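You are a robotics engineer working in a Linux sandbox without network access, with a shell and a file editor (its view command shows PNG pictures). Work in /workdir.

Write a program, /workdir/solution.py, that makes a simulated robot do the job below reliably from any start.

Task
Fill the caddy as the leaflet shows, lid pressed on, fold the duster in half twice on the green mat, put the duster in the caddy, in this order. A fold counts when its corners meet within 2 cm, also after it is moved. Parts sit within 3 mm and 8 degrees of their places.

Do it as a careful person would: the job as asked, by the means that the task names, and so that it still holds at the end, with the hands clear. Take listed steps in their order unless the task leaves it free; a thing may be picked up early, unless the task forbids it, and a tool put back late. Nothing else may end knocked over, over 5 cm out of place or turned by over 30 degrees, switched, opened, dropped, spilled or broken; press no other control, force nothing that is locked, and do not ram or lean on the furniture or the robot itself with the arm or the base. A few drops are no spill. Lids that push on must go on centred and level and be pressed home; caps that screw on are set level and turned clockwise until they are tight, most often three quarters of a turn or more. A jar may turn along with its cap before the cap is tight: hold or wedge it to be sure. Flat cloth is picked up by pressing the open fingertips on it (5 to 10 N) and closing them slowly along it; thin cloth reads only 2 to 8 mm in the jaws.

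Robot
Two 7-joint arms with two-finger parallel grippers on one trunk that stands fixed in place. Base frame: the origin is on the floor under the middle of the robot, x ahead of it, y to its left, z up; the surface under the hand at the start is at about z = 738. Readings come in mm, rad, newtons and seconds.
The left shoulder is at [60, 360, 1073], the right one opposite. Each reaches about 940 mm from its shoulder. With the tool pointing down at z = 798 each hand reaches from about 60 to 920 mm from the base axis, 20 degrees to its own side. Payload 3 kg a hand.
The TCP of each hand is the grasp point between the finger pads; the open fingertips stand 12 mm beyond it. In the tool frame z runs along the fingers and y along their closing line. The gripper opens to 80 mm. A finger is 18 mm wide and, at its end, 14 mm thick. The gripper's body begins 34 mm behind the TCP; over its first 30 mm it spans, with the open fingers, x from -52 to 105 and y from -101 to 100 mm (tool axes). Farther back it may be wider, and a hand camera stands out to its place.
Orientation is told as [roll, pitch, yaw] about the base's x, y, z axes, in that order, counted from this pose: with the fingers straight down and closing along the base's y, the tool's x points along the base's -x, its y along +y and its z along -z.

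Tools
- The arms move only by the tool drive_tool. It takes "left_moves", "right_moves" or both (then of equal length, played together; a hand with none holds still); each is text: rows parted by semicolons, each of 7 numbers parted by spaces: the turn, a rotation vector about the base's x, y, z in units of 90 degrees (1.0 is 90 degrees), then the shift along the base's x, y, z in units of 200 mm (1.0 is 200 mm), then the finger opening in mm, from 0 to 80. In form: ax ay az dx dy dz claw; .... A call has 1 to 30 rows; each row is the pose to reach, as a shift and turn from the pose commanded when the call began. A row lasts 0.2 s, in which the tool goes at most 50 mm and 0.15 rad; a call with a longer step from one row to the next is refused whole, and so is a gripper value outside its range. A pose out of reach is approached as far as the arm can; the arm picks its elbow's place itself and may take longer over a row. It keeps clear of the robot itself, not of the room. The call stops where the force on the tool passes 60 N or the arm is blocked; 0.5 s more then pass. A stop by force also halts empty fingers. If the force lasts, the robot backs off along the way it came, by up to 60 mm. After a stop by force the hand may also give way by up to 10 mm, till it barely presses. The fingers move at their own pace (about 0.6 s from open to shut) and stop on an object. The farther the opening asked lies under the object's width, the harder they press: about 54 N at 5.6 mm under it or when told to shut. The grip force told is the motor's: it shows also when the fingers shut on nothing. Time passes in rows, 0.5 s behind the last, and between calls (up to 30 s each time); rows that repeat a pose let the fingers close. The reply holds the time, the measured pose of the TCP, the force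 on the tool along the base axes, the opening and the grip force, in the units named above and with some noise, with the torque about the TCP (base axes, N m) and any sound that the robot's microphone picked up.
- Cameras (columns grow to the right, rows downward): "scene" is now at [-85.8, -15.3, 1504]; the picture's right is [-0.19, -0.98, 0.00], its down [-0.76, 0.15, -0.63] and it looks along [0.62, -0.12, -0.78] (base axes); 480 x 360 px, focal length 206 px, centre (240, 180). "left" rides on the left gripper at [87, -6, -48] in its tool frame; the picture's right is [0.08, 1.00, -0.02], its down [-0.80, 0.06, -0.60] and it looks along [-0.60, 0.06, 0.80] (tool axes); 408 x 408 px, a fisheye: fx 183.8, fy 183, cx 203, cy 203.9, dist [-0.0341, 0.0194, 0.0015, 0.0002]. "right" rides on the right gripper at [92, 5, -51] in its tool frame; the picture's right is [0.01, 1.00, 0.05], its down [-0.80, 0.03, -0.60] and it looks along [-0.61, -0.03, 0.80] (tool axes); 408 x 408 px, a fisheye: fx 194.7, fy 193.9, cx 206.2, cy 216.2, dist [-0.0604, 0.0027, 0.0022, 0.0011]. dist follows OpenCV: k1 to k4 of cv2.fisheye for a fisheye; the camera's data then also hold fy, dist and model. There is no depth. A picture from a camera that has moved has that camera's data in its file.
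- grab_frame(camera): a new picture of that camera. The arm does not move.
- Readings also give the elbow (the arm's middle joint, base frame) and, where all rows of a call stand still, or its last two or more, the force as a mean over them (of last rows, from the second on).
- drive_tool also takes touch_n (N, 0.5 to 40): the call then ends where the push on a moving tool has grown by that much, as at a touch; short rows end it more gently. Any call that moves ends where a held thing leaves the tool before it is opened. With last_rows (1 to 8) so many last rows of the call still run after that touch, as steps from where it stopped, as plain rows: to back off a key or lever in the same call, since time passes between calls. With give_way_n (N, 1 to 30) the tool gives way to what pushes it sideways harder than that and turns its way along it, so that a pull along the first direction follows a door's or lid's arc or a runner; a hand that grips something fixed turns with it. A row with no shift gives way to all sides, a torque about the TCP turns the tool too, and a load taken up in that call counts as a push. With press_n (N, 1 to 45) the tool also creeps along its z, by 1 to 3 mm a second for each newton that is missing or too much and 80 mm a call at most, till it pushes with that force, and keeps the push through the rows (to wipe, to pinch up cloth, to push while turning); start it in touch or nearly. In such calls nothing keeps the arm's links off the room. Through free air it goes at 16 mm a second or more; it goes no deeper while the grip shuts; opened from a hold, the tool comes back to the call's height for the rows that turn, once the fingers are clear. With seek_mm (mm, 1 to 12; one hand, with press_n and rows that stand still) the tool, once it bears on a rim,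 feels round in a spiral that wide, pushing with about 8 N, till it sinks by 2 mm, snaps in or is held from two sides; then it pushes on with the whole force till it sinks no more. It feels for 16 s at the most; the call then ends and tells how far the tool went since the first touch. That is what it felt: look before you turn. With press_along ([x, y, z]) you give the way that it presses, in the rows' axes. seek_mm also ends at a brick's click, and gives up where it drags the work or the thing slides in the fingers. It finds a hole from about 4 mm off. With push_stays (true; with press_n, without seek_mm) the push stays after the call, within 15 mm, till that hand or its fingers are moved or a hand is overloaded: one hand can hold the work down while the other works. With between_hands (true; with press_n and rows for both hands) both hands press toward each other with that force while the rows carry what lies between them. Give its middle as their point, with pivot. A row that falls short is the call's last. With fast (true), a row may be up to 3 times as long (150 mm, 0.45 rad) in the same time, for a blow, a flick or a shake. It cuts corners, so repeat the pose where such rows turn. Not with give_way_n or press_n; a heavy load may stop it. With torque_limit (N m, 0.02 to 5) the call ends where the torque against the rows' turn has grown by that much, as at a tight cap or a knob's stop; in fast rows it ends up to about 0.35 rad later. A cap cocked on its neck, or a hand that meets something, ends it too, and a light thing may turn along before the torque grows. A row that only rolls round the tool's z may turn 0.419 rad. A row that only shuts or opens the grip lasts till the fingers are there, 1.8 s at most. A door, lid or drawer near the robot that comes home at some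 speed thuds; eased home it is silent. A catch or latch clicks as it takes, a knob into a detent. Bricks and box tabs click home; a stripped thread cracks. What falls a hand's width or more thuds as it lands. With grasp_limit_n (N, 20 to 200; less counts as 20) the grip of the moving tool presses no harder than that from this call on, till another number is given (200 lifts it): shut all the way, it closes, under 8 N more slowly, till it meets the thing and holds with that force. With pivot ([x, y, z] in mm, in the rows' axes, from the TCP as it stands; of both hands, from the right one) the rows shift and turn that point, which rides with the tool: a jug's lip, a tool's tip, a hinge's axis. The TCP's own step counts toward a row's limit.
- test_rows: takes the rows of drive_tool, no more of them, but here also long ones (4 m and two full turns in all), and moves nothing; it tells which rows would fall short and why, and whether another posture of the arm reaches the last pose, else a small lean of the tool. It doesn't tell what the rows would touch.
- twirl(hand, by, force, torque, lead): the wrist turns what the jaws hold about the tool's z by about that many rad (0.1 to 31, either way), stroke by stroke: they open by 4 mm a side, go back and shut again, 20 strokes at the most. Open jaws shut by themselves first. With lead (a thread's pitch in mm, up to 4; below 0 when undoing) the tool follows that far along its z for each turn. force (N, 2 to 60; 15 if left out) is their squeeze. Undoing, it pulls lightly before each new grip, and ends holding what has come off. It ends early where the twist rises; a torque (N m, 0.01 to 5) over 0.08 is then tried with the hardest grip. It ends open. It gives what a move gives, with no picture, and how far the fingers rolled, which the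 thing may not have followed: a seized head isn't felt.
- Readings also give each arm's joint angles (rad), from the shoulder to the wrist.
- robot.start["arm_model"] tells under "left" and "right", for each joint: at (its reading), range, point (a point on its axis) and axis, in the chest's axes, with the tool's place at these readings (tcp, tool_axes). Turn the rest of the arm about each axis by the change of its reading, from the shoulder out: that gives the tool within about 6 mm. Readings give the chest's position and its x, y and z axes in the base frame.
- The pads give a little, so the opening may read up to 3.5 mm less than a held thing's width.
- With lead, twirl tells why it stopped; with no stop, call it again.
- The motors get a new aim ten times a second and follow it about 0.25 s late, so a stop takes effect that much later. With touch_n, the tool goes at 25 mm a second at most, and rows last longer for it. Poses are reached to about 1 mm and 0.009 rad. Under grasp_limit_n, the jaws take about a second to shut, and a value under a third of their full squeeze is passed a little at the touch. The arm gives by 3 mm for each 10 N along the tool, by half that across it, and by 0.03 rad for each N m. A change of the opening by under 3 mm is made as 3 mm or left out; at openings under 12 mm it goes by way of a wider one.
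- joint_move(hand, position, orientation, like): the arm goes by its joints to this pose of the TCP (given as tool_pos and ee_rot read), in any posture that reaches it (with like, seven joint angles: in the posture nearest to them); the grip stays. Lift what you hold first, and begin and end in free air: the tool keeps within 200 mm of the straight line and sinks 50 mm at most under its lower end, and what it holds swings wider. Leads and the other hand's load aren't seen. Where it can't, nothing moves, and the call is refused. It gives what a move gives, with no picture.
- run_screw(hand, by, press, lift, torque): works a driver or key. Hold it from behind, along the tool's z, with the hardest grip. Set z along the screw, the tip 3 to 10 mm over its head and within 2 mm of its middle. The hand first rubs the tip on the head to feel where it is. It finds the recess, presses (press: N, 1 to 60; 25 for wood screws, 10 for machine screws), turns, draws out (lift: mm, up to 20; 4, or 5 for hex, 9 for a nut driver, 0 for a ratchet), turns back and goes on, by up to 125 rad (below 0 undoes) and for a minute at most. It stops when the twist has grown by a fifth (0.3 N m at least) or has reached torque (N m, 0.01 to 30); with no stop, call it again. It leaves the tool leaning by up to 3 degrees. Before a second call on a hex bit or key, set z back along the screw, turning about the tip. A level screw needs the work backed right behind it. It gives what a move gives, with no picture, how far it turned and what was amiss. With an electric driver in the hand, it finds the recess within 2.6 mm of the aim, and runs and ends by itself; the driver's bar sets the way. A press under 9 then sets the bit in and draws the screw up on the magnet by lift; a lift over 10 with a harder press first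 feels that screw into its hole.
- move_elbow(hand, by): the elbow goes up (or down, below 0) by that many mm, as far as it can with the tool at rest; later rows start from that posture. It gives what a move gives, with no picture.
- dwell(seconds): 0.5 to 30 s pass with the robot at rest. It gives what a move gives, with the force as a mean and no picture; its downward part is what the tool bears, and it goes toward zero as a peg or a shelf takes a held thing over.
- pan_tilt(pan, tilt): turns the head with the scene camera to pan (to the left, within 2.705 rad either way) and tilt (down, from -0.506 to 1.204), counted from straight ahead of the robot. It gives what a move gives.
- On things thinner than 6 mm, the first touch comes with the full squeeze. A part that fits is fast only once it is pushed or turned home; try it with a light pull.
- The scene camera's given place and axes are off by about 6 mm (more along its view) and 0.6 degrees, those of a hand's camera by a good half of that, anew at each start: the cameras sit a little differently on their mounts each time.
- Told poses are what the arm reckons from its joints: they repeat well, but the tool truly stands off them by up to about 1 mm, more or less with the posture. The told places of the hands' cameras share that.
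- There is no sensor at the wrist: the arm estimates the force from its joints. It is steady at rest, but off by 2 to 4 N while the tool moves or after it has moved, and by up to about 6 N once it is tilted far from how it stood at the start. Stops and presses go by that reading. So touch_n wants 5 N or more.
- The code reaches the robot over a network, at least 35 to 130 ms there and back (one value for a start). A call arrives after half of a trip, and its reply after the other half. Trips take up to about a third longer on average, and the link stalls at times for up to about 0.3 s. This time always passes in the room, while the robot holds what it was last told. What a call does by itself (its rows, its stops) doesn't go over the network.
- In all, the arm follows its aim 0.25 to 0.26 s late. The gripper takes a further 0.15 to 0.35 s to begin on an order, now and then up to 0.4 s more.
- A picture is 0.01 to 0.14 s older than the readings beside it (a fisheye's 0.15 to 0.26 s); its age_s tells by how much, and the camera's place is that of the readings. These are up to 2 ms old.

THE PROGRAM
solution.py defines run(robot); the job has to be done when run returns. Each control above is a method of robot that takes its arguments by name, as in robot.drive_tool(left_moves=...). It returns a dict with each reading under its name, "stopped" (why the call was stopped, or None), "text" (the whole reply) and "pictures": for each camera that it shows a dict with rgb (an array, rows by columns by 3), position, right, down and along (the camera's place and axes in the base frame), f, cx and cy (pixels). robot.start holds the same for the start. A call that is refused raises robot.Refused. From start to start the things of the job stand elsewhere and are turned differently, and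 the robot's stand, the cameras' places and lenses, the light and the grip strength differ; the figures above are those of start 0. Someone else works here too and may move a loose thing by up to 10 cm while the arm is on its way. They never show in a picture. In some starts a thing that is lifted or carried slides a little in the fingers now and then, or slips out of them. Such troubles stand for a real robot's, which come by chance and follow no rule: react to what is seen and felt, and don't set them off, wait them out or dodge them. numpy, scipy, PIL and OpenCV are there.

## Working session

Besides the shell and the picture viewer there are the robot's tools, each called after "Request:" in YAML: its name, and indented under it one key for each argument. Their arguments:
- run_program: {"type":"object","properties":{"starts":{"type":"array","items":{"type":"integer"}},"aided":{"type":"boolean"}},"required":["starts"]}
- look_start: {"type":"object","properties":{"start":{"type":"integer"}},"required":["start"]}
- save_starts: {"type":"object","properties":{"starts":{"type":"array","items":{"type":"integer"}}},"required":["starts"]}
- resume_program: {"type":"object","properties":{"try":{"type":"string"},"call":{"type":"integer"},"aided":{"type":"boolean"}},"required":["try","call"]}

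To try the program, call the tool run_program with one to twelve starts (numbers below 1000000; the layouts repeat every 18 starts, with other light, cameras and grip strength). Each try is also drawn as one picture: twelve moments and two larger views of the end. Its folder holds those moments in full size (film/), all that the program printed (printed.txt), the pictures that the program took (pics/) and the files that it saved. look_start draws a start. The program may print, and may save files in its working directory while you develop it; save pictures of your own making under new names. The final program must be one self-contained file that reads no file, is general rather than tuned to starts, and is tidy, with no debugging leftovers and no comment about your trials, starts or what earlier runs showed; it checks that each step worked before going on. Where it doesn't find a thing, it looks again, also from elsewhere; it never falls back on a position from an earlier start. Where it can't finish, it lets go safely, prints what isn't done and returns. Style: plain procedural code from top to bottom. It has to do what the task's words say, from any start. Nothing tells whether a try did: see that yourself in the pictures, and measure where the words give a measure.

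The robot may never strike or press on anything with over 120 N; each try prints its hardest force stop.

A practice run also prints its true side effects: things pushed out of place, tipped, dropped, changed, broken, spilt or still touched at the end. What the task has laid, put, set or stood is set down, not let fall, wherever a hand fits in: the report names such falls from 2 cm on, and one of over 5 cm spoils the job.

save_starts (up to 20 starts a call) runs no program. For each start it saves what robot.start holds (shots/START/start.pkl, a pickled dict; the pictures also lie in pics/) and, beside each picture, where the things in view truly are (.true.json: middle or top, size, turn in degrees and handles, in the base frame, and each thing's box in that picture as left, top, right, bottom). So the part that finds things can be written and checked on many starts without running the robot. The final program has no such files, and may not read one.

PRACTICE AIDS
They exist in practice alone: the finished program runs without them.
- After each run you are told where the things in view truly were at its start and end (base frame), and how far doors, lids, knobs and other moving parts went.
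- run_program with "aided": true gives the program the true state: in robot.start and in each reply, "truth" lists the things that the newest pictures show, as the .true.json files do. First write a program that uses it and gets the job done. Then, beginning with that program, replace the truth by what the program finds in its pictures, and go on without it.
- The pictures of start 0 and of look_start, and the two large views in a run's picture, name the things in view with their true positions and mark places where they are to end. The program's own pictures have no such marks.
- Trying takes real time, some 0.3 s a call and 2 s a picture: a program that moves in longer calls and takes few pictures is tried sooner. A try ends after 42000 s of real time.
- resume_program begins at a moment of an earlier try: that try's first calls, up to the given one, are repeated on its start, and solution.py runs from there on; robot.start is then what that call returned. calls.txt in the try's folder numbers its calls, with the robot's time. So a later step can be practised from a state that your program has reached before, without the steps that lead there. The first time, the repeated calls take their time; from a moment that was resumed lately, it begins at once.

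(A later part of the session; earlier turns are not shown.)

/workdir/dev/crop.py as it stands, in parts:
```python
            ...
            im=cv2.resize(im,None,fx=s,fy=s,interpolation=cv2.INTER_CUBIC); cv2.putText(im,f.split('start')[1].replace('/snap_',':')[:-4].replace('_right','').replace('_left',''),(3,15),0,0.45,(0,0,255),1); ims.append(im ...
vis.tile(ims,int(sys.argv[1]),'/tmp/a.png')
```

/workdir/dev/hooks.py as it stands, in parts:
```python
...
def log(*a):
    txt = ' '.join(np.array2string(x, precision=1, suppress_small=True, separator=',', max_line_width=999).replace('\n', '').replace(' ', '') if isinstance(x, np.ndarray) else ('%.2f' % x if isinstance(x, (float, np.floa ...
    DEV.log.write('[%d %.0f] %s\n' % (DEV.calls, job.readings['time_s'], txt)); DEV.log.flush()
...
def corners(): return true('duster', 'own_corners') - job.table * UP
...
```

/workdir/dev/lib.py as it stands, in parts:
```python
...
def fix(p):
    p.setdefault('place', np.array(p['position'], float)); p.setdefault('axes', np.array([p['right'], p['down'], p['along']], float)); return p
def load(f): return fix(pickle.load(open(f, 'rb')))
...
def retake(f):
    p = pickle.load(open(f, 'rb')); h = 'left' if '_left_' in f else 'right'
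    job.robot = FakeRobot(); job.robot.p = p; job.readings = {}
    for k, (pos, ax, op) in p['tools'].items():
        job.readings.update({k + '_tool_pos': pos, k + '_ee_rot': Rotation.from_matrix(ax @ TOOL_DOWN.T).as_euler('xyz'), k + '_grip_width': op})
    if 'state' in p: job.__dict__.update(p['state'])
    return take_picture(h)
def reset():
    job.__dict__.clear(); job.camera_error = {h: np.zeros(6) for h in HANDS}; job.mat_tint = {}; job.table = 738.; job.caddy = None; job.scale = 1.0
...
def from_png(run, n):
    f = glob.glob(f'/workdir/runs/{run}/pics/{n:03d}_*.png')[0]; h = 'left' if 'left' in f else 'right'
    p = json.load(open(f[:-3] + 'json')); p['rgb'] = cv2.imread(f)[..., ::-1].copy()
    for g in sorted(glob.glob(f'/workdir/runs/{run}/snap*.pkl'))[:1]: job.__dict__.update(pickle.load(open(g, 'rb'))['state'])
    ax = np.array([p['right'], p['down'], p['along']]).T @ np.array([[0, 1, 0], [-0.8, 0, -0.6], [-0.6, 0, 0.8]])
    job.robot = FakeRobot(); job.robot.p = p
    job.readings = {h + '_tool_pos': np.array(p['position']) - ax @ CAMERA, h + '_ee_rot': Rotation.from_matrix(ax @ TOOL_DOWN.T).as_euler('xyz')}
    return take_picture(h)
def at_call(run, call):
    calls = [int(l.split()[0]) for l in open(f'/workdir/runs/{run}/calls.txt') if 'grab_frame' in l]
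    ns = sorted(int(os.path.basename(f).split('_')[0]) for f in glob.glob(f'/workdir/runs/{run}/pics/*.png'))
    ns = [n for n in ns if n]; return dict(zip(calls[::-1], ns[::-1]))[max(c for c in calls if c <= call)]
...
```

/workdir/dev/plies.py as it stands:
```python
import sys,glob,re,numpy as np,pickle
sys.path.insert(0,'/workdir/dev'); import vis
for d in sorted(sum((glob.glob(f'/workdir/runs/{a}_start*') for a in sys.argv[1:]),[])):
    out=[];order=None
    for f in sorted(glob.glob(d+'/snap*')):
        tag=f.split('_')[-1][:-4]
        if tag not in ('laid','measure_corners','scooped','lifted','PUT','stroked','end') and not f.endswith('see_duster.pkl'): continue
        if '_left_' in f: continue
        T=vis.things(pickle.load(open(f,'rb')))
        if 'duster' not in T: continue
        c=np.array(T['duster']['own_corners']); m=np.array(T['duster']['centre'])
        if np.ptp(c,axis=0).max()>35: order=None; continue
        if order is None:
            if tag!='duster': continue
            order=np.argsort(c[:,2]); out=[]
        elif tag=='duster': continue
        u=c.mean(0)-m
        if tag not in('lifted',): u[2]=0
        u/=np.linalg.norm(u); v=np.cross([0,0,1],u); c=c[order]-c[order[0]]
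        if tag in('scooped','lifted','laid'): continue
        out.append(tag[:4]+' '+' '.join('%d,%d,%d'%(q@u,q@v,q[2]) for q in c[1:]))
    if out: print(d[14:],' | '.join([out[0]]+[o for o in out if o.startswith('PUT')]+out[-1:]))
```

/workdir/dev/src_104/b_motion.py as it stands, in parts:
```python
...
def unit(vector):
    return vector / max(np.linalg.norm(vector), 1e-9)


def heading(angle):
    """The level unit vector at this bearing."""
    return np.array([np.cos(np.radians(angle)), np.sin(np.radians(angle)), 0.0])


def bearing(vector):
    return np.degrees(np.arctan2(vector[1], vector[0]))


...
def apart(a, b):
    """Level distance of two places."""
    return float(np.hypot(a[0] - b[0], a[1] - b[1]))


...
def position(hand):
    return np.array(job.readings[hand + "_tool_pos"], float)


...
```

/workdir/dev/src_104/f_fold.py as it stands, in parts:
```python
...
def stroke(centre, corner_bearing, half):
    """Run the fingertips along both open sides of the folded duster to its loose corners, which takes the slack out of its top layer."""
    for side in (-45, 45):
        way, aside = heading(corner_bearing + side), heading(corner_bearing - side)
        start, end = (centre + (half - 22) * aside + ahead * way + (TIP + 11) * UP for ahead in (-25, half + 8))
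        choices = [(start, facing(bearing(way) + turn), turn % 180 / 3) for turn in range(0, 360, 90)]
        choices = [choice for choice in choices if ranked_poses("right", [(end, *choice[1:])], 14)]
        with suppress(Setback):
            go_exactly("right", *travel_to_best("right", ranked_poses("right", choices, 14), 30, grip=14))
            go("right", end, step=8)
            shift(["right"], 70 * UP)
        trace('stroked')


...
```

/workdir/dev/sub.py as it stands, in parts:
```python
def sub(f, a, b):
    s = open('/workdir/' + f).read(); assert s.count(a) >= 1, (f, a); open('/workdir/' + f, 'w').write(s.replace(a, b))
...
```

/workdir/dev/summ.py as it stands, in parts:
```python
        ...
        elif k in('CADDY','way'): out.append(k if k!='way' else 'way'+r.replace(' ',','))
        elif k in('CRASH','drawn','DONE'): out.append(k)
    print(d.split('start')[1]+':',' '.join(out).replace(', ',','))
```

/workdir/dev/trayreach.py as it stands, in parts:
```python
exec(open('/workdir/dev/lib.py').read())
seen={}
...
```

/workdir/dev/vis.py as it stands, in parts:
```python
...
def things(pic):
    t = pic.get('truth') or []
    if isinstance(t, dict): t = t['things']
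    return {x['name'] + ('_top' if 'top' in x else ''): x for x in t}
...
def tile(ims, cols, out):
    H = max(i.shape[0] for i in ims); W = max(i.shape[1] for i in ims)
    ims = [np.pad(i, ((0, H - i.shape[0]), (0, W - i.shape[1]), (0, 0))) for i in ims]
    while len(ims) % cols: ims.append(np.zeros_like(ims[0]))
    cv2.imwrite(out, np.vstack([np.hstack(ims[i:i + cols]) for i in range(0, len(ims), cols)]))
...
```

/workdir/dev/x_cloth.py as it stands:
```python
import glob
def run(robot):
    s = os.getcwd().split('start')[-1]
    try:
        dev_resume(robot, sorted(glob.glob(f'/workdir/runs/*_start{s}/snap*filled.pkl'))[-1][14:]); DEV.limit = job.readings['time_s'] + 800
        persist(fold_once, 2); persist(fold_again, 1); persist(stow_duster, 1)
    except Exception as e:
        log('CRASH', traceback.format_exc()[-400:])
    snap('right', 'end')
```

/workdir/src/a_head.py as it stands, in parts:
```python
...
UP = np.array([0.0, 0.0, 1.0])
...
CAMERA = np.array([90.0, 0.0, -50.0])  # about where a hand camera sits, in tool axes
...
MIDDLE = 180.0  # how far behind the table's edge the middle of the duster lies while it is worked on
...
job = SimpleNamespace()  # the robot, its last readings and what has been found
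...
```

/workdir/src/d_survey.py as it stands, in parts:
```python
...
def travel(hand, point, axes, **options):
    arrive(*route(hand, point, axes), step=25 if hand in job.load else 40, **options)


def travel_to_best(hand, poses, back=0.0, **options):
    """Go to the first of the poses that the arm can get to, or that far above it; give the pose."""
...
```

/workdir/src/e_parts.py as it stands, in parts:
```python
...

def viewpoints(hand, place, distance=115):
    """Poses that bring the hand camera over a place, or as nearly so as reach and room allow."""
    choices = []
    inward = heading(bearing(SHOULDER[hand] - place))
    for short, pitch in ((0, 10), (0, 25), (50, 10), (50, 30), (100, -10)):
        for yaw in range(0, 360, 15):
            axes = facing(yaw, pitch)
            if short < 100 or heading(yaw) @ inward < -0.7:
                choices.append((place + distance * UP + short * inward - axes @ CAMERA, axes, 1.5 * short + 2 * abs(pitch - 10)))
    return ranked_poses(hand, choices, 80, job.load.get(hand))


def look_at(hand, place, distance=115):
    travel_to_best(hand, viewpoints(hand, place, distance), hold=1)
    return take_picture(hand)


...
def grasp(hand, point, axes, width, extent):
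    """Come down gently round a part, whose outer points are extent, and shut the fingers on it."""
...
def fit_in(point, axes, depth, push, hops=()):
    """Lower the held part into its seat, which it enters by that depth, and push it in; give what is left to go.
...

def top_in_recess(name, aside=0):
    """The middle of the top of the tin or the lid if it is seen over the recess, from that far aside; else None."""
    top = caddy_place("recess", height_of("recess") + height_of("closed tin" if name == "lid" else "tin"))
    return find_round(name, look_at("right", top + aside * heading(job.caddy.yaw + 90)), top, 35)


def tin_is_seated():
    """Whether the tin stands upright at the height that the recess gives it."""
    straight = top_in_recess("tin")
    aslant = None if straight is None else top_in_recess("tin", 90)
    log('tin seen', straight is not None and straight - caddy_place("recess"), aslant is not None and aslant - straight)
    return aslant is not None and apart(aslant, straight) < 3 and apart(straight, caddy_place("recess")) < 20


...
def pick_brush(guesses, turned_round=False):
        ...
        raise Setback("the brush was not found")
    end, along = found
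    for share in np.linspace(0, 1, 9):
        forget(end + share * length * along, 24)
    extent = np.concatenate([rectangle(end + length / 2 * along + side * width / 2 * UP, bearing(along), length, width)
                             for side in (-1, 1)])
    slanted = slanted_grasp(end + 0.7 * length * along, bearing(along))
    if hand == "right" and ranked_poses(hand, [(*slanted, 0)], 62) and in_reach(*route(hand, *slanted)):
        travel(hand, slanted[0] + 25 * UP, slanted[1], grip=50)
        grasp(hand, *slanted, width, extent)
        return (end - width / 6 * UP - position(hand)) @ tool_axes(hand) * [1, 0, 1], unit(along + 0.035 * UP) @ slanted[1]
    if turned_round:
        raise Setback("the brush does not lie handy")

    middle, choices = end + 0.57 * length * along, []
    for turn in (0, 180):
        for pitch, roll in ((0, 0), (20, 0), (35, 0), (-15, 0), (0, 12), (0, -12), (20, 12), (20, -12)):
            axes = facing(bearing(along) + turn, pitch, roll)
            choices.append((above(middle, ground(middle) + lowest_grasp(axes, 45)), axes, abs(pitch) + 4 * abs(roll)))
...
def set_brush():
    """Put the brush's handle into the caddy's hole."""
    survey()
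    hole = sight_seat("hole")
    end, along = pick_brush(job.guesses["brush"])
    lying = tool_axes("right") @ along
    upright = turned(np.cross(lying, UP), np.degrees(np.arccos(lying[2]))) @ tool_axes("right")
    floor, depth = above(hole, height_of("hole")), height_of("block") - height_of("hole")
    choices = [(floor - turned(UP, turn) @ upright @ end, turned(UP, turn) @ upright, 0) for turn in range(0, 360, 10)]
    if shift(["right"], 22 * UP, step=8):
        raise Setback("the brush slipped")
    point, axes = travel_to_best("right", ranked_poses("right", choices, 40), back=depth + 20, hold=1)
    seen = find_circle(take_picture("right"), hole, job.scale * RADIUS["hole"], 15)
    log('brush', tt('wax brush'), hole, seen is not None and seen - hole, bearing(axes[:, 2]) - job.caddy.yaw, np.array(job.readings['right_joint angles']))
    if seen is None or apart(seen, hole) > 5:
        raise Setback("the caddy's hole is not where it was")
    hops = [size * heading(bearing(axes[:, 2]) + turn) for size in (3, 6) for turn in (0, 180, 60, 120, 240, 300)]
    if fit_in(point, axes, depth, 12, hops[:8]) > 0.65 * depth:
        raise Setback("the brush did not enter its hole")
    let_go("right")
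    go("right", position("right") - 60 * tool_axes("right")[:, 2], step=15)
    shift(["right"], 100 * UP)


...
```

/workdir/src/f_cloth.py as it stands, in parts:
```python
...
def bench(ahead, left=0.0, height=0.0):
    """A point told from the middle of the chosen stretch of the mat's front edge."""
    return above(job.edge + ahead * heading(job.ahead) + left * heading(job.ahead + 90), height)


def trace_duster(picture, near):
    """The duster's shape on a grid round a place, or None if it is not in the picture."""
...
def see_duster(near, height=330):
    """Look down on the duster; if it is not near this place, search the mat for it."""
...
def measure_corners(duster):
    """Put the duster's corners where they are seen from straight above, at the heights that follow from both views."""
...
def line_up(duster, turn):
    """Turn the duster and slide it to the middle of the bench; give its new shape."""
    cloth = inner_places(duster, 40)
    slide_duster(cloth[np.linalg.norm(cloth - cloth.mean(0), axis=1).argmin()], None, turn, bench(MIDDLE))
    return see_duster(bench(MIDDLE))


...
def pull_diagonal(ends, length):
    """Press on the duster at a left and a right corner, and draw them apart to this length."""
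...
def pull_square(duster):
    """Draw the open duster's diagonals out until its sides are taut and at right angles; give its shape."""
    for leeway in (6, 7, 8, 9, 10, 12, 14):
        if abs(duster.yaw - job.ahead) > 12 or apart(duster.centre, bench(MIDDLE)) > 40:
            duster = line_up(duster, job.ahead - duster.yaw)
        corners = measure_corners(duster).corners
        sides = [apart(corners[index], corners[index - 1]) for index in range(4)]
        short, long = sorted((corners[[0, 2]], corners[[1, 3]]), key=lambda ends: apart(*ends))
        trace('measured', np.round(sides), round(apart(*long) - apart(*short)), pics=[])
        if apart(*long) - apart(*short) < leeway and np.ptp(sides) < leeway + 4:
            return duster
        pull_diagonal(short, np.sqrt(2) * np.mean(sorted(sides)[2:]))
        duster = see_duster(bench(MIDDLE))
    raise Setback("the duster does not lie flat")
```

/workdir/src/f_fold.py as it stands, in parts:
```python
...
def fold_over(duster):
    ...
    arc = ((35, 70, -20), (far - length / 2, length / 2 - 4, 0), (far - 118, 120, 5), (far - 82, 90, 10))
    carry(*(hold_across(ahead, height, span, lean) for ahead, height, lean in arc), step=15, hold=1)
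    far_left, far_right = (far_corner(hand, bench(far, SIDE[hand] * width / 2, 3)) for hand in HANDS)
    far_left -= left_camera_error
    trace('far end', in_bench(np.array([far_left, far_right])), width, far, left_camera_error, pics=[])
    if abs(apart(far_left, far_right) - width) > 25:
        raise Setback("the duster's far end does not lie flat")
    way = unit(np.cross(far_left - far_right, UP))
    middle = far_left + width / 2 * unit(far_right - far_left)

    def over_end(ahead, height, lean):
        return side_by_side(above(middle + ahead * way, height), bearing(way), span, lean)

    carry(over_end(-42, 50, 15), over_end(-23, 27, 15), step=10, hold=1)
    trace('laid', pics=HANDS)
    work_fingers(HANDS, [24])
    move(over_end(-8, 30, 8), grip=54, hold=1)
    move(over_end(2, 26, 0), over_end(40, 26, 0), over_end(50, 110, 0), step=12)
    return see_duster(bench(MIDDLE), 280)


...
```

```bash
cd /workdir && python dev/summ.py 109 | cut -c1-700; python dev/plies.py 109
```

```text
160: <SETBACK@179 stand_brush a hand did not get to its place> <SETBACK@214 stand_brush a hand did not get to its place> FILLED@265/412s .55 .59 .96 sk1(7) p(44 2.2 3.2) ONCE@382:[5,8] strip[5,7] sc(35 2.7 2.5)=[4,5] TWICE@445:25/11 READY@481:24/11 sc(42 4.3)=10 l(4.1) way135,0,0,0 c1.04 STOWED@506:34/23 DONE
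164: <SETBACK@219 stand_brush the brush did not enter its hole> FILLED@280/412s .40 .72 .76 .77 .97 sk8(9) sk1(2) p(44 2.5 2.5) ONCE@448:[1,5] strip[1,5] sc(35 2.8 2.8)=[1,2] TWICE@511:9/5 READY@547:8/5 sc(42 4.5)=5 l(4.5) way135,0,0,0 c1.11 STOWED@570:14/14 DONE
166: <STOP@87 arrive<travel<travel_to_best stopped in row 13 (right hand):> <SETBACK@87 seat_tin stopped in row 13 (right hand): the held thing left> <STOP@177 work_fingers<fit_in<put_round stopped in row 3 (right hand):> FILLED@249/354s .43 .69 .81 .61 .90 sk17(17) sk6(7) sk10(9) sk13(12) sk2(2) p(44 2.8 2.5) ONCE@492:[3,4] strip[3,4] sc(35 2.8 2.8)=[2,5] TWICE@555:13/6 READY@591:9/7 SHORT sc(39 4.5)=9 l(4.2) way135,0,0,0 c0.97 STOWED@617:12/11 DONE
167: <SETBACK@102 seat_tin the tin does not stand in its recess> <SETBACK@129 seat_tin the caddy's recess is not where it was expected> <SETBACK@156 seat_tin the caddy's recess is not where it was expected> <SETBACK@183 seat_tin the caddy's recess is not where it was expected> <SETBACK@210 seat_tin the caddy's recess is not where it was expected> <SETBACK@237 seat_tin the caddy's recess is not where it was expected> <SETBACK@264 seat_tin the caddy's recess is not where it was expected> CRASH
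172: <STOP@149 work_fingers<fit_in<put_round stopped in row 3 (right hand):> FILLED@220/322s .34 .35 .40 .54 .92 sk16(13) sk3(6) sk6(2) p(44 2.4 2.4) ONCE@424:[4,5] strip[4,5] sc(35 2.6 2.6)=[2,4] TWICE@490:10/5 READY@526:11/5 sc(42 4.6)=6 l(4.3) way135,0,0,0 c0.52 STOWED@549:18/11 DONE
173: FILLED@210/309s .56 .95 sk21(21) sk6(7) p(44 2.2 2.2) FELL ONCE@334:[7,9] strip[7,9] sc(35 2.5 3.1)=[5,9] TWICE@400:9/8 READY@436:10/9 sc(42 4.3)=11 l(4) way135,0,0,0 c1.25 STOWED@461:13/11 DONE
174: <STOP@80 arrive<travel<travel_to_best stopped in row 15 (left hand): > <SETBACK@80 seat_tin stopped in row 15 (left hand): the held thing left > <STOP@186 work_fingers<fit_in<put_round stopped in row 3 (right hand):> <SETBACK@271 stand_brush the brush did not enter its hole> FILLED@356/533s .47 .63 .91 sk28(29) sk1(0) p(44 2.6 2.6) ONCE@494:[5,6] strip[5,6] sc(35 3.2 3.2)=[2,5] TWICE@560:9/8 READY@596:9/8 sc(42 4.6)=7 l(4.4) way135,0,0,0 c0.55 STOWED@619:10/9 DONE
175: <SETBACK@226 stand_brush the brush did not enter its hole> FILLED@286/437s .25 .30 .30 .42 .90 .95 .98 sk13(12) sk1(2) p(44 2.7 2.3) ONCE@499:[2,4] strip[2,4] sc(35 2.7 2.7)=[1,4] TWICE@563:9/7 READY@599:9/8 sc(42 4.3)=7 l(4.3) way135,0,0,0 c0.86 STOWED@623:12/11 DONE
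176: <STOP@86 arrive<travel<travel_to_best stopped in row 7 (left hand): t> <SETBACK@86 seat_tin stopped in row 7 (left hand): the held thing left t> FILLED@270/391s .47 .66 .94 sk1(3) sk9(7) sk6(8) p(44 2.4 2.4) ONCE@424:[3,5] strip[3,5] sc(35 2.7 2.4)=[2,4] TWICE@490:8/7 READY@526:9/8 sc(42 4.3)=8 l(4.3) way135,0,0,0 c0.97 STOWED@550:10/8 DONE
177: FILLED@218/340s .45 .65 .92 .93 .98 sk10(10) sk5(4) p(44 2.3 2.3) ONCE@392:[3,4] strip[3,4] sc(35 2.7 2.7)=[3,5] TWICE@452:6/5 FELL READY@491:7/6 sc(42 4.4)=6 l(4.2) way135,0,0,0 c0.90 STOWED@515:8/7 DONE
180: <STOP@152 work_fingers<fit_in<put_round stopped in row 3 (right hand):> FILLED@223/338s .62 .82 .60 .86 .89 sk30(29) sk9(10) sk4(4) sk7(7) p(44 2.3 2.3) ONCE@449:[4,5] strip[4,4] sc(35 2.6 2.6)=[4,5] TWICE@512:10/7 READY@548:11/8 sc(42 4.6)=5 l(4.3) way135,0,0,0 c0.94 STOWED@572:14/12 DONE
184: <SETBACK@100 seat_tin a place is out of the right hand's reach> FILLED@235/313s .45 .56 .94 sk4(8) p(44 2.4 2.4) ONCE@345:[3,5] strip[2,5] sc(35 2.8 2.8)=[2,3] TWICE@408:9/6 READY@444:9/7 SHORT SHORT sc(35 4.4)=8 l(4.4) way135,0,0,0 c0.53 STOWED@472:13/11 DONE
109_start160 dust -1,4,1 -4,-6,7 -6,-5,23 | end 2,6,0 -9,-6,8 -16,-6,25
109_start164 dust 0,0,1 -2,-5,4 -2,-2,8 | end -4,-2,1 -12,-4,4 -12,-1,7
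109_start166 dust 0,0,2 -1,4,9 -5,2,11 | end -4,-1,2 -4,0,4 -9,5,6
109_start172 dust 3,0,2 -1,-1,5 0,1,10 | end 0,-4,-1 -8,-7,7 -9,-2,14
109_start173 dust 7,4,2 0,5,6 0,1,6 | end 2,-1,2 -6,-1,7 -8,-1,9
109_start174 dust 4,-2,2 0,1,4 0,3,6 | end 0,-2,1 -5,0,3 -7,1,5
109_start175 dust -1,-1,1 -1,-2,3 -6,-2,6 | end 0,0,2 -6,-3,3 -10,-2,4
109_start176 dust 2,0,1 1,-3,2 -1,3,5 | end 0,-1,2 -2,0,4 -5,4,7
109_start177 dust -1,2,1 0,-1,3 -4,0,4 | end -2,2,1 -1,0,3 -6,1,4
109_start180 dust -2,-3,2 -2,0,3 -6,-1,7 | end -2,-3,2 -4,0,5 -11,-2,8
109_start184 dust 4,-2,1 -1,-3,6 0,-1,9 | end 0,-4,0 -8,-7,7 -7,-1,10
```

```bash
cd /workdir && cut -c1-160 runs/109_start167/log.txt | head -14; grep -h "tin seen \[" runs/10[49]*/log.txt | cut -d' ' -f5- | tr '\n' ' '; echo; for s in 160 164 174 175; do grep -A14 -m1 "] brush (" runs/109_start$s/log.txt | grep -v wound | cut -c1-170 | head -12; done
```

```text
[41 60] calib 9 [-3.6,4.6,3.1] [-0.5,0.1,0.1] 0.95
[64 90] tin seen False False
[93 138] touched [-0.2,0.5,0.2] [0.1,-0.6,2.2]
[94 140] pressed [0.3,0.5,0.2] [-0.3,0.,1.1] 53.30
[102 148] tin seen [0.4,0.7,53.7] False
[102 148] SETBACK seat_tin the tin does not stand in its recess
[126 177] tin seen [0.9,0.9,53.7] False
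[129 179] SETBACK seat_tin the caddy's recess is not where it was expected
[153 208] tin seen [-6.1,3.1,53.7] False
[156 210] SETBACK seat_tin the caddy's recess is not where it was expected
[180 238] tin seen [-2.8,-0.,53.7] False
[183 240] SETBACK seat_tin the caddy's recess is not where it was expected
[207 269] tin seen [-2.9,0.3,53.7] False
[210 271] SETBACK seat_tin the caddy's recess is not where it was expected
[1.1,0.5,54.3] [-0.2,0.9,0.] [1.,0.1,48.8] [-0.,1.9,0.] [0.2,1.4,50.2] [0.2,0.7,0.] [5.5,1.4,50.2] [-0.,0.7,-0.] [-0.1,0.8,55.2] [0.,0.2,0.] [1.5,0.2,54.2] [-0.2,-0.1,0.] [0.6,1.1,53.7] False [1.,0.8,53.7] False [-8.2,2.5,53.7] [-1.2,0.4,0.] [1.5,0.8,51.8] [0.,1.3,-0.] [0.9,-0.4,50.7] [-1.,3.,-0.] [0.9,-0.4,50.7] [-0.6,2.4,-0.] [1.4,0.1,51.3] [0.1,2.3,0.] [-0.,0.3,48.9] [0.,0.7,0.] [0.5,0.7,54.] [0.4,0.3,-0.] [1.,0.,49.9] [-0.8,1.5,-0.] [-0.2,-1.5,54.9] [-0.4,0.8,-0.] [0.4,0.7,53.7] False [0.9,0.9,53.7] False [-6.1,3.1,53.7] False [-2.8,-0.,53.7] False [-2.9,0.3,53.7] False [-6.1,3.2,53.7] False [-2.6,-0.,53.7] False [0.9,0.1,54.2] [0.,2.9,-0.] [-0.4,0.3,49.6] [0.9,1.1,-0.] [0.6,1.3,50.2] [-0.1,0.,-0.] [0.9,0.5,49.9] [0.1,1.2,-0.] [-4.2,-4.6,49.] [0.1,1.4,0.] [1.3,-0.9,52.] [-0.5,0.9,-0.] [1.,0.2,50.4] [-0.5,2.1,-0.] [0.5,0.2,54.1] [-0.1,1.6,-0.] 
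[254 396] brush ([419.0, -469.0, 842.0], 1, [778.0, 906.0]) [418.5,-469.5,757.9] [-1.,-1.,0.] 184.94 [-1.3,0.7,1.1,2.2,-0.5,1.5,-2.8]
[257 402] touched [0.4,-0.,-0.3] [-2.7,1.7,0.8]
[258 403] pressed [0.7,-0.,-0.3] [-2.1,1.9,0.7] 19.40
[264 412] brush stands [[0.4,0.4,0.4],[1.,1.,1.]]
[265 412] FILLED 1.07
[285 438] edge [10.4,4.5,-0.5]
[307 491] draped 0.61 [313.,224.,40.] | [[88,-143,1],[-10,-10,-1],[254,103,16],[284,-116,2]] 0.55 [166,221,288,198,298,312]
[325 530] draped 0.65 [228.,309.,36.] | [[331,-112,1],[161,-153,1],[133,131,15],[344,132,1]] 0.59 [174,211,286,244,313,339]
[343 572] draped 1.05 [304.,308.,10.] | [[-4,94,1],[273,163,1],[347,-112,16],[71,-180,3]] 0.96 [286,284,285,284,407,398]
[365 606] measured [282.,286.,283.,278.] 1 | [[28,136,1],[312,146,1],[327,-138,15],[44,-149,3]] 0.95 [284,283,285,286,406,399]
[370 618] pinched 44.00 2.20 3.20 | [[48,144,1],[299,145,1],[309,-145,15],[59,-150,2]] 0.85 [251,250,291,294,389,381]
[370 618] at [[175,138,14],[183,-132,14]]
[193 285] brush ([575.0, -380.0, 838.0], 0, [779.0, 897.0]) [575.9,-381.4,759.1] [0.5,0.,0.] 20.61 [-1.4,0.9,1.,2.2,-2.5,-0.1,1.2]
[196 289] touched [0.7,-0.3,16.2] [0.9,1.7,1.]
[198 292] touched [2.6,2.1,18.] [0.9,2.8,1.1]
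[201 296] touched [-2.1,-1.4,16.8] [0.,1.6,0.4]
[204 299] touched [-0.5,3.4,18.] [0.1,4.1,2.4]
[207 303] touched [-2.6,1.5,17.8] [0.4,3.8,2.6]
[210 307] touched [-0.1,-2.4,16.1] [0.1,3.,0.7]
[212 310] touched [3.,-1.6,17.7] [0.3,2.7,2.5]
[215 313] touched [4.5,4.5,17.7] [-0.2,3.,2.3]
[218 317] touched [-5.4,-4.,17.9] [0.3,1.5,3.]
[219 318] pressed [-5.6,-4.1,17.8] [0.5,2.2,2.6] 18.00
[219 318] SETBACK stand_brush the brush did not enter its hole
[243 370] brush ([453.0, -381.0, 842.0], 0, [782.0, 901.0]) [452.7,-380.2,761.3] [-0.,-0.4,0.] 36.50 [-2.,1.1,1.1,2.7,-2.1,0.2,0.4]
[246 374] touched [-0.1,0.2,16.5] [-0.7,0.3,-0.5]
[249 378] touched [2.6,2.,18.6] [-0.7,-0.8,1.6]
[252 382] touched [-2.2,-1.5,17.7] [-2.9,-1.8,-0.6]
[255 385] touched [0.5,3.1,18.2] [-2.2,-1.4,1.2]
[258 389] touched [-2.5,0.6,17.1] [-0.4,-1.4,0.7]
[261 393] touched [-0.4,-2.4,16.] [-2.5,0.2,0.]
[264 397] touched [2.8,-0.5,18.2] [-0.2,-1.8,0.]
[267 400] touched [5.1,3.1,19.6] [-2.1,-1.,0.8]
[270 404] touched [-4.4,-3.8,19.2] [-2.1,-0.4,1.7]
[271 405] pressed [-4.9,-3.6,19.2] [-1.9,-0.6,2.2] 18.20
[271 405] SETBACK stand_brush the brush did not enter its hole
[198 297] brush ([446.0, -491.0, 846.0], 0, [787.0, 905.0]) [445.1,-492.,765.2] [1.,1.,-0.] 16.69 [-2.2,1.1,1.2,2.7,-2.3,0.2,0.7]
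[201 301] touched [0.3,0.3,15.1] [0.5,2.3,0.8]
[204 305] touched [2.4,-0.,16.1] [0.5,1.5,0.3]
[207 309] touched [-2.4,0.2,17.3] [-0.3,2.6,-0.5]
[210 313] touched [0.4,3.3,17.1] [-0.2,4.3,0.2]
[213 317] touched [-2.3,2.8,16.9] [1.5,2.8,1.4]
[216 321] touched [-0.8,-2.4,16.9] [0.,2.7,-1.3]
[219 325] touched [2.,-1.3,16.1] [-1.3,3.4,0.8]
[222 329] touched [5.2,2.2,17.2] [-1.2,3.,1.2]
[225 333] touched [-5.4,-1.8,17.1] [0.2,4.4,1.]
[226 335] pressed [-5.8,-1.6,17.] [0.7,4.4,1.7] 17.90
[226 335] SETBACK stand_brush the brush did not enter its hole
```

```bash
cd /workdir && python - <<'E'
import glob,re
for f in sorted(glob.glob('runs/0[6-9]*/log.txt')+glob.glob('runs/1*/log.txt')):
    L=open(f).read().split('\n'); 
    for i,l in enumerate(L):
        m=re.search(r'\] brush \(\[(.*?)\], (\d+).*?\) \[(.*?)\] \[(.*?)\] (\S+)',l)
        if m:
            t=[]
            for k in L[i+1:]:
                if 'touched' in k: t.append(k.split()[3])
                elif 'pressed' in k or 'SETBACK' in k: break
            if len(t)>1: print(f[5:17],'tilt',m[2],'seen',m[4],'az',m[5],' '.join(t[:1]+t[-1:]),len(t))
            else: print('.',end='')
E
```

```text
.........................091_start133 tilt 0 seen 0.9,0.,-0. az -4.16 [0.2,0.5,16.4] [-6.1,-0.5,18.7] 9
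......091_start39/ tilt 2 seen 0.5,0.4,0. az 22.81 [-0.8,-0.1,20.6] [-2.9,-0.1,0.8] 3
.........104_start170 tilt 0 seen -1.,0.,0. az 181.44 [0.,0.,17.] [-0.8,2.1,0.6] 7
104_start171 tilt 2 seen 2.5,-0.1,-0. az 8.57 [-0.5,0.5,17.7] [-5.3,-2.2,18.] 9
..109_start164 tilt 0 seen 0.5,0.,0. az 20.61 [0.7,-0.3,16.2] [-5.4,-4.,17.9] 9
....109_start174 tilt 0 seen -0.,-0.4,0. az 36.50 [-0.1,0.2,16.5] [-4.4,-3.8,19.2] 9
109_start174 tilt 4 seen 0.1,0.5,-0. az 36.20 [-0.2,0.2,18.3] [-4.4,-3.,-0.] 9
109_start175 tilt 0 seen 1.,1.,-0. az 16.69 [0.3,0.3,15.1] [-5.4,-1.8,17.1] 9
.109_start176 tilt 3 seen 0.7,1.5,0. az 18.49 [-0.1,0.3,17.5] [3.4,0.8,-0.] 2
...
```

```bash
cd /workdir && cat > /tmp/t.py <<'E'
exec(open('dev/lib.py').read())
ims=[]
for run,calls in (('109_start167',(99,102)),('109_start175',(198,)),('109_start164',(193,))):
    for c in calls:
        n=at_call(run,c); f=glob.glob(f'runs/{run}/pics/{n:03d}_*.png')[0]; im=cv2.imread(f)[::-1,::-1].copy(); cv2.putText(im,f'{run[-3:]}:{c}',(3,15),0,0.5,(0,0,255),1); ims.append(im); print(json.load(open(f[:-3]+'json'))['position'])
vis.tile(ims,4,'/tmp/a.png')
E
python /tmp/t.py; sed -n '8,22p' runs/109_start160/log.txt | cut -c1-200; sed -n '170,180p' runs/109_start160/calls.txt | tr '\n' ';'
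```

```text
[748.8, -338.3, 902.5]
[696.6, -266.3, 902.8]
[343.7, -510.4, 841.8]
[488.5, -444.6, 832.0]
[124 167] touched [0.,-0.4,7.5] [0.4,1.6,0.7]
[125 184] sought [5.5,-3.1,1.5]
[126 186] pressed [4.8,-3.5,1.8] [0.6,1.9,0.6] 56.50
[135 196] SOUND press_down<close_tin<persist {'heard': 'snap'}
[135 199] lid proud 0.27 [-1.3,0.8,5.4]
[140 205] brush stands [[0.4,0.4,0.4],[0.5,0.4,0.4]]
[179 276] SETBACK stand_brush a hand did not get to its place
[186 287] brush stands [[0.4,0.4,0.4],[0.5,0.5,0.4]]
[187 287] wound right [2.2,0.6,-1.9,2.7,0.5,0.8,-1.7]
[190 297] unwound right [0.3,-0.,-0.2,2.,-0.,1.2,0.1]
[214 330] SETBACK stand_brush a hand did not get to its place
[221 340] brush stands [[0.4,0.4,0.4],[0.5,0.4,0.4]]
[222 341] wound right [2.2,0.6,-1.9,2.7,0.5,0.8,-1.7]
[225 351] unwound right [0.1,-0.,-0.,2.,0.,1.2,0.1]
[254 396] brush ([419.0, -469.0, 842.0], 1, [778.0, 906.0]) [418.5,-469.5,757.9] [-1.,-1.,0.] 184.94 [-1.3,0.7,1.1,2.2,-0.5,1.5,-2.8]
170 255.1 s drive_tool;171 256.4 s drive_tool;172 262.8 s drive_tool;173 262.9 s test_rows;174 266.8 s drive_tool;175 266.9 s grab_frame;176 267.0 s test_rows;177 273.6 s drive_tool;178 275.6 s drive_tool;179 276.3 s drive_tool;180 277.7 s drive_tool;
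```

View /tmp/a.png

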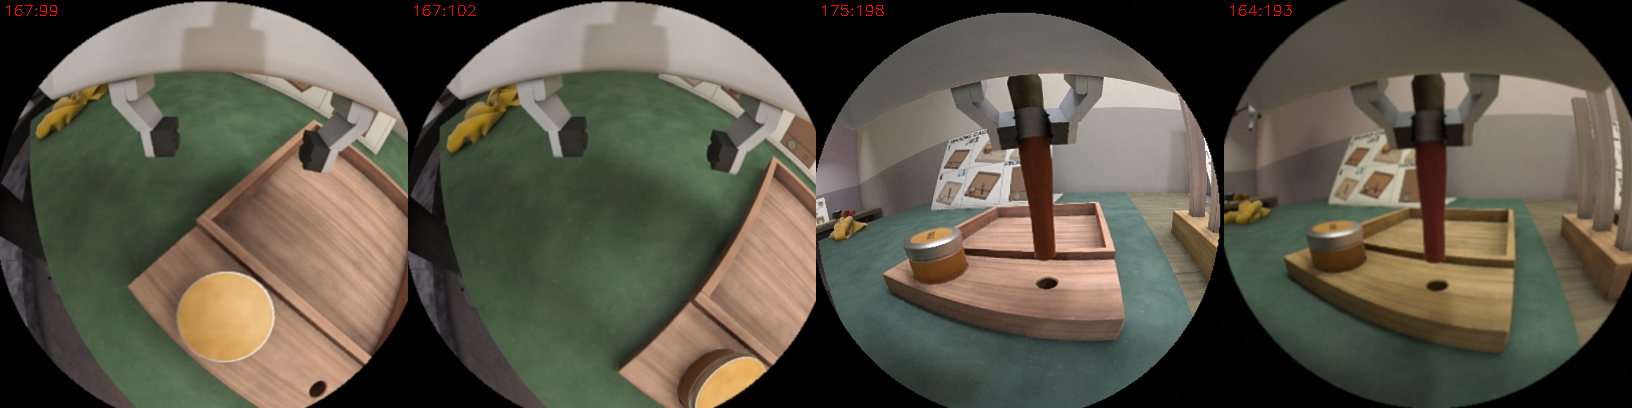

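```bash
cd /workdir && python - <<'E'
exec(open('dev/sub.py').read())
f='src/e_parts.py'
sub(f,'def viewpoints(hand, place, distance=115):\n    """Poses that bring the hand camera over a place, or as nearly so as reach and room allow."""','def viewpoints(hand, place, distance, back=0):\n    """Poses that bring the hand camera over a place, or that far back from it, as nearly as reach and room allow."""')
sub(f,'''                choices.append((place + distance * UP + short * inward - axes @ CAMERA, axes, 1.5 * short + 2 * abs(pitch - 10)))''','''                eye = place + distance * UP + short * inward - back * heading(yaw)
                choices.append((eye - axes @ CAMERA, axes, 1.5 * short + 2 * abs(pitch - 10)))''')
sub(f,'''def look_at(hand, place, distance=115):
    travel_to_best(hand, viewpoints(hand, place, distance), hold=1)''','''def look_at(hand, place, distance=115, back=0):
    travel_to_best(hand, viewpoints(hand, place, distance, back), hold=1)''')
sub(f,'''def top_in_recess(name, aside=0):
    """The middle of the top of the tin or the lid if it is seen over the recess, from that far aside; else None."""''','''def top_in_recess(name, back=0):
    """The middle of the top of the tin or the lid if it is seen over the recess, from that far back; else None."""''')
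sub(f,'look_at("right", top + aside * heading(job.caddy.yaw + 90)), top, 35)','look_at("right", top, back=back), top, 35)')
sub(f,'apart(aslant, straight) < 3 and','apart(aslant, straight) < 4 and')
sub(f,'''    hops = [size * heading(bearing(axes[:, 2]) + turn) for size in (3, 6) for turn in (0, 180, 60, 120, 240, 300)]
    if fit_in(point, axes, depth, 12, hops[:8]) > 0.65 * depth:''','''    hops = [size * heading(bearing(axes[:, 2]) + turn) for size, step in ((1.5, 90), (3, 60), (5.5, 180)) for turn in range(0, 360, step)]
    if fit_in(point, axes, depth, 12, hops) > 0.65 * depth:''')
sub(f,'''        travel(hand, slanted[0] + 25 * UP, slanted[1], grip=50)
        grasp(hand, *slanted, width, extent)
        return (end''','''        with suppress(Setback):
            travel(hand, slanted[0] + 25 * UP, slanted[1], grip=50)
    if np.linalg.norm(slanted[0] + 25 * UP - position("right")) < 5:
        grasp(hand, *slanted, width, extent)
        return (end''')
E
cat > /tmp/t.py <<'E'
exec(open('dev/lib.py').read())
import re
Z=[]
for d in sorted(glob.glob('runs/0[789]*')+glob.glob('runs/1*')):
    fs=sorted(glob.glob(d+'/snap*')); tags=[f.split('_',4)[-1][:-4] for f in fs]
    idx=[i for i in range(len(fs)-4) if tags[i]=='see_duster' and all(t=='measure_corners' for t in tags[i+1:i+5])]
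    for i in idx[::-1]:
        raw=pickle.load(open(fs[i+4],'rb')); T=vis.things(raw)
        if 'duster' not in T or T['duster']['lies_open']<0.85: continue
        reset(); p=retake(fs[i]); du=trace_duster(p,bench(MIDDLE,0,3)); it=iter(fs[i+1:i+5])
        look_at=lambda *a: retake(next(it))
        try: m=measure_corners(du).corners
        except Exception as e: continue
        c=np.array(T['duster']['own_corners']); c=c[[np.linalg.norm(c-q,axis=1).argmin() for q in m]]
        print(d[5:],(c[:,2]-job.table).round().astype(int),(m[:,2]-job.table).round().astype(int),end=' ;'); Z.append((c[:,2]-job.table,m[:,2]-job.table)); break
Z=np.array(Z); e=Z[:,1]-Z[:,0]; print(e.mean(0),e.std(0))
E
python /tmp/t.py | sed 's/  */ /g; s/_start/:/g; s/\[ /[/g'
```

```text
077:104 [1 1 1 1] [6 5 8 3] ;077:105 [1 1 6 1] [7 3 10 6] ;077:112 [0 0 1 0] [10 11 13 5] ;077:145 [2 0 6 2] [10 6 15 11] ;077:149 [1 1 3 1] [6 5 8 6] ;077:34 [1 1 1 4] [8 5 12 12] ;077:35 [1 1 1 1] [6 4 10 8] ;077:42 [1 0 0 0] [3 9 9 11] ;091:112 [0 0 1 0] [8 11 13 6] ;091:149 [1 1 1 1] [8 4 7 8] ;104:160 [1 1 2 14] [9 6 12 21] ;104:161 [1 1 3 1] [9 6 13 10] ;104:162 [0 0 0 0] [9 7 11 9] ;104:163 [0 0 0 0] [9 7 12 7] ;104:165 [1 1 1 1] [5 13 9 9] ;104:168 [1 2 1 2] [5 14 10 10] ;104:169 [1 1 1 1] [10 2 11 9] ;104:170 [0 0 2 0] [9 0 12 7] ;104:171 [3 2 1 1] [16 13 7 6] ;109:160 [1 1 3 15] [7 7 14 21] ;109:164 [0 0 2 1] [9 7 11 7] ;109:166 [1 1 1 1] [14 13 5 10] ;109:172 [0 0 2 3] [7 6 10 9] ;109:173 [-1 -1 0 -1] [12 15 10 1] ;109:174 [1 0 3 0] [6 2 14 7] ;109:175 [1 2 1 1] [3 12 9 9] ;109:176 [2 1 4 1] [6 7 12 5] ;109:177 [1 2 1 1] [5 7 9 7] ;109:180 [0 0 0 1] [9 9 5 12] ;109:184 [3 0 1 0] [11 10 10 5] ;[7.29 6.93 8.7 6.84] [2.85 3.7 2.2 2.15]
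```

```bash
cd /workdir && for d in runs/10[49]*; do awk '/tin seen \[/{f=1;next} /brush stands/{f=0} f&&/touched|sought|pressed|SOUND|STOP|proud/{ if($3=="SOUND") printf "%s(%s) ", $6, substr($4,1,18); else if($3=="STOP") printf "STOP "; else printf "%s%s ", substr($3,1,1), $4=="proud"?$5:$4} END{print ""}' $d/log.txt; done; grep -h "STOP work_fingers" runs/109*/log.txt | head -2
```

```text
t[-0.1,-0.2,7.2] s[-2.2,-5.1,1.2] p[-2.1,-4.9,1.2] 'snap'}(press_down<close_t) l0.11 
t[0.8,0.3,7.] STOP 'snap'}(work_fingers<fit_i) s[-1.,-2.1,0.4] p[-0.4,-2.,0.5] l0.03 
t[-0.3,0.1,6.2] s[-7.1,-0.3,0.9] p[-6.8,-0.5,0.9] 'snap'}(press_down<close_t) l0.31 
t[0.2,0.1,3.7] 'snap'}(press_down<fit_in<) p[1.,0.1,-0.1] l0.06 

t[1.1,-0.4,8.1] STOP 'snap'}(work_fingers<fit_i) s[-1.2,-2.,0.7] p[0.1,-2.4,0.8] l0.46 
t[-2.,-0.3,7.2] s[-1.3,2.2,-0.5] 'snap'}(press_down<fit_in<) p[-1.3,2.7,-5.2] 
t[0.8,0.,2.] p[1.6,0.3,1.8] 'snap'}(press_down<close_t) l0.30 
t[0.4,0.4,7.5] s[-2.1,-3.9,2.] 'snap'}(press_down<fit_in<) p[-2.9,-3.6,1.2] l0.05 
t[0.6,-0.8,7.2] STOP 'snap'}(work_fingers<fit_i) s[0.5,1.5,0.7] p[0.9,1.6,0.6] l0.51 
t[0.7,-0.2,6.6] s[-1.,-5.1,0.6] p[-1.3,-5.1,-0.3] 'snap'}(press_down<close_t) l0.47 
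STOP t[-0.6,-0.4,6.7] STOP s[-1.,2.,1.4] 'snap'}(press_down<fit_in<) p[-0.4,2.,0.5] l-0.09 
t[0.,-0.4,7.5] s[5.5,-3.1,1.5] p[4.8,-3.5,1.8] 'snap'}(press_down<close_t) l0.27 
t[0.7,-0.1,6.5] s[0.6,-5.9,1.6] p[-0.,-5.5,1.5] 'snap'}(press_down<close_t) l-0.12 
t[1.7,-0.6,7.] STOP s[2.2,-2.,-0.4] p[2.3,-2.1,-0.6] 'snap'}(press_down<close_t) l-0.54 

t[-0.,-0.3,8.1] STOP 'snap'}(work_fingers<fit_i) s[-0.,1.4,0.7] p[0.2,1.4,0.7] l0.33 
t[0.5,0.3,5.6] s[4.7,-2.7,1.5] 'snap'}(press_down<fit_in<) p[4.5,-3.5,0.5] l-0.07 
t[-0.4,-0.1,7.] STOP s[-0.3,-1.7,1.7] p[0.2,-1.3,1.7] 'snap'}(press_down<close_t) l0.12 
'snap'}(touch_down<fit_in<) t[0.2,0.2,0.7] p[0.5,0.5,0.6] l0.22 
t[0.4,0.,6.6] s[-2.,-4.8,6.4] 'snap'}(press_down<fit_in<) p[-2.4,-4.3,5.] l0.71 
t[0.4,0.1,1.7] 'snap'}(press_down<fit_in<) p[0.5,-0.1,0.5] l0.24 
t[0.5,-0.4,7.2] STOP s[0.7,1.,1.4] 'snap'}(press_down<fit_in<) p[1.6,1.4,0.1] l-0.06 
'snap'}(touch_down<fit_in<) t[-0.3,-0.1,1.6] p[-0.4,-0.2,0.9] l0.08 
[177 237] STOP work_fingers<fit_in<put_round stopped in row 3 (right hand): it sank and bears again, or is held from two sides; the commanded pose is now t
[149 209] STOP work_fingers<fit_in<put_round stopped in row 3 (right hand): it sank and bears again, or is held from two sides; the commanded pose is now t
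```

```bash
cd /workdir && python - <<'E'
exec(open('dev/sub.py').read())
f='src/f_cloth.py'
sub(f,'''        if apart(*long) - apart(*short) < leeway and np.ptp(sides) < leeway + 4:
            return duster
        pull_diagonal(short, np.sqrt(2) * np.mean(sorted(sides)[2:]))
        duster = see_duster(bench(MIDDLE))
''','''        if corners[3, 2] > corners[:3, 2].max() + leeway - 3:  # this corner will lie on top, so it must not curl up
            log('curled', corners[:, 2] - job.table)
            duster = line_up(duster, job.ahead + 90 - duster.yaw)
        elif apart(*long) - apart(*short) > leeway or np.ptp(sides) > leeway + 4:
            pull_diagonal(short, np.sqrt(2) * np.mean(sorted(sides)[2:]))
            duster = see_duster(bench(MIDDLE))
        else:
            return duster
''')
sub('src/f_fold.py','middle = far_left + width / 2 * unit(far_right - far_left)','middle = far_left + (width / 2 - 3) * unit(far_right - far_left)')
sub('src/f_fold.py','over_end(-42, 50, 15), over_end(-23, 27, 15)','over_end(-40, 50, 15), over_end(-21, 27, 15)')
sub('src/f_fold.py','over_end(-8, 30, 8)','over_end(-6, 30, 8)')
sub('src/f_fold.py','over_end(2, 26, 0), over_end(40, 26, 0)','over_end(4, 26, 0), over_end(42, 26, 0)')
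E
sed -i "s/elif k in('CRASH','drawn','DONE')/elif k in('CRASH','drawn','DONE','curled')/" dev/summ.py; dev/build.sh dev/x_cloth.py
```

```text
(no output)
```

Request:
resume_program:
  try: "109_start160"
  call: 265
  aided: true

```text
start 160: the program ran to its end; ended at 930 s after 278 calls; force stops 0; side effects: none; picture: runs/110_start160/film.png
truly, at the start (base frame, mm): wax tin middle [648.0, -63.0, 757.0], turned 142.0 degrees; wax brush middle [678.0, 169.0, 746.0], turned 164.0 degrees; tin lid middle [698.0, 20.0, 742.0], turned 146.0 degrees; duster middle [543.0, 117.0, 754.0], its own corners [[642.0, 167.0, 738.0], [638.0, 95.0, 751.0], [471.0, 103.0, 737.0], [520.0, 213.0, 737.0]], 24% lying open; green mat top [698.0, -147.0, 736.0], turned -97.0 degrees; caddy top [574.0, -455.0, 742.0], turned -106.0 degrees; caddy middle [538.0, -444.0, 752.0], turned -106.0 degrees
truly, at the end (base frame, mm): wax tin middle [447.0, -369.0, 769.0], turned 142.0 degrees; wax brush middle [419.0, -469.0, 803.0], turned -146.0 degrees; tin lid middle [447.0, -369.0, 789.0], turned 145.0 degrees; duster middle [576.0, -458.0, 749.0], its own corners [[538.0, -375.0, 755.0], [536.0, -380.0, 752.0], [528.0, -375.0, 743.0], [538.0, -379.0, 758.0]], 26% lying open; green mat top [698.0, -147.0, 736.0], turned -97.0 degrees; caddy top [580.0, -456.0, 742.0], turned -106.0 degrees; caddy middle [543.0, -445.0, 752.0], turned -106.0 degrees; ladder rung middle [495.0, -675.0, 835.0], turned -85.0 degrees; ladder rung middle [439.0, -681.0, 835.0], turned -85.0 degrees; ladder rung middle [383.0, -686.0, 835.0], turned -85.0 degrees; rung stand middle [439.0, -681.0, 750.0], turned 5.0 degrees
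```

```bash
cd /workdir && python dev/summ.py 110 | cut -c1-700; python dev/plies.py 110; grep -E "curled|measured|ONCE|TWICE" runs/110*/log.txt | cut -c1-200
```

```text
160: .57 .78 .96 sk11(6) curled sk10(5) sk1(3) p(44 2.2 2.2) ONCE@152:[2,6] strip[1,6] sc(35 2.5 2.5)=[5,5] TWICE@215:14/11 READY@251:13/11 sc(42 4.3)=11 l(4.1) way135,0,0,0 STOWED@276:18/10
110_start160 dust -5,0,2 1,-9,10 0,-6,11 | end -8,-4,9 -4,-8,12 -8,-7,15
[92 588] measured [284.,290.,283.,279.] 11 | [[15,119,1],[301,154,1],[329,-130,11],[47,-163,2]] 0.96 [288,284,286,284,401,407]
[92 588] curled [6.4,6.6,13.5,19.4]
[114 626] measured [280.,282.,289.,282.] 10 | [[34,-142,1],[42,145,1],[327,132,10],[318,-152,2]] 0.94 [287,284,286,284,401,406]
[135 660] measured [283.,285.,292.,288.] 1 | [[30,-144,1],[42,145,1],[329,137,15],[320,-152,2]] 0.98 [290,289,288,289,410,407]
[152 692] ONCE 154.33 306.27 0.97 | [[49,-149,2],[52,141,4],[48,144,1],[49,-147,1]] 0.51 [290,291,6,2,293,288]
[215 821] TWICE 153.91 163.68 0.95 | [[270,71,11],[259,71,3],[262,76,1],[267,71,12]] 0.25 [14,13,6,3,14,12]
```

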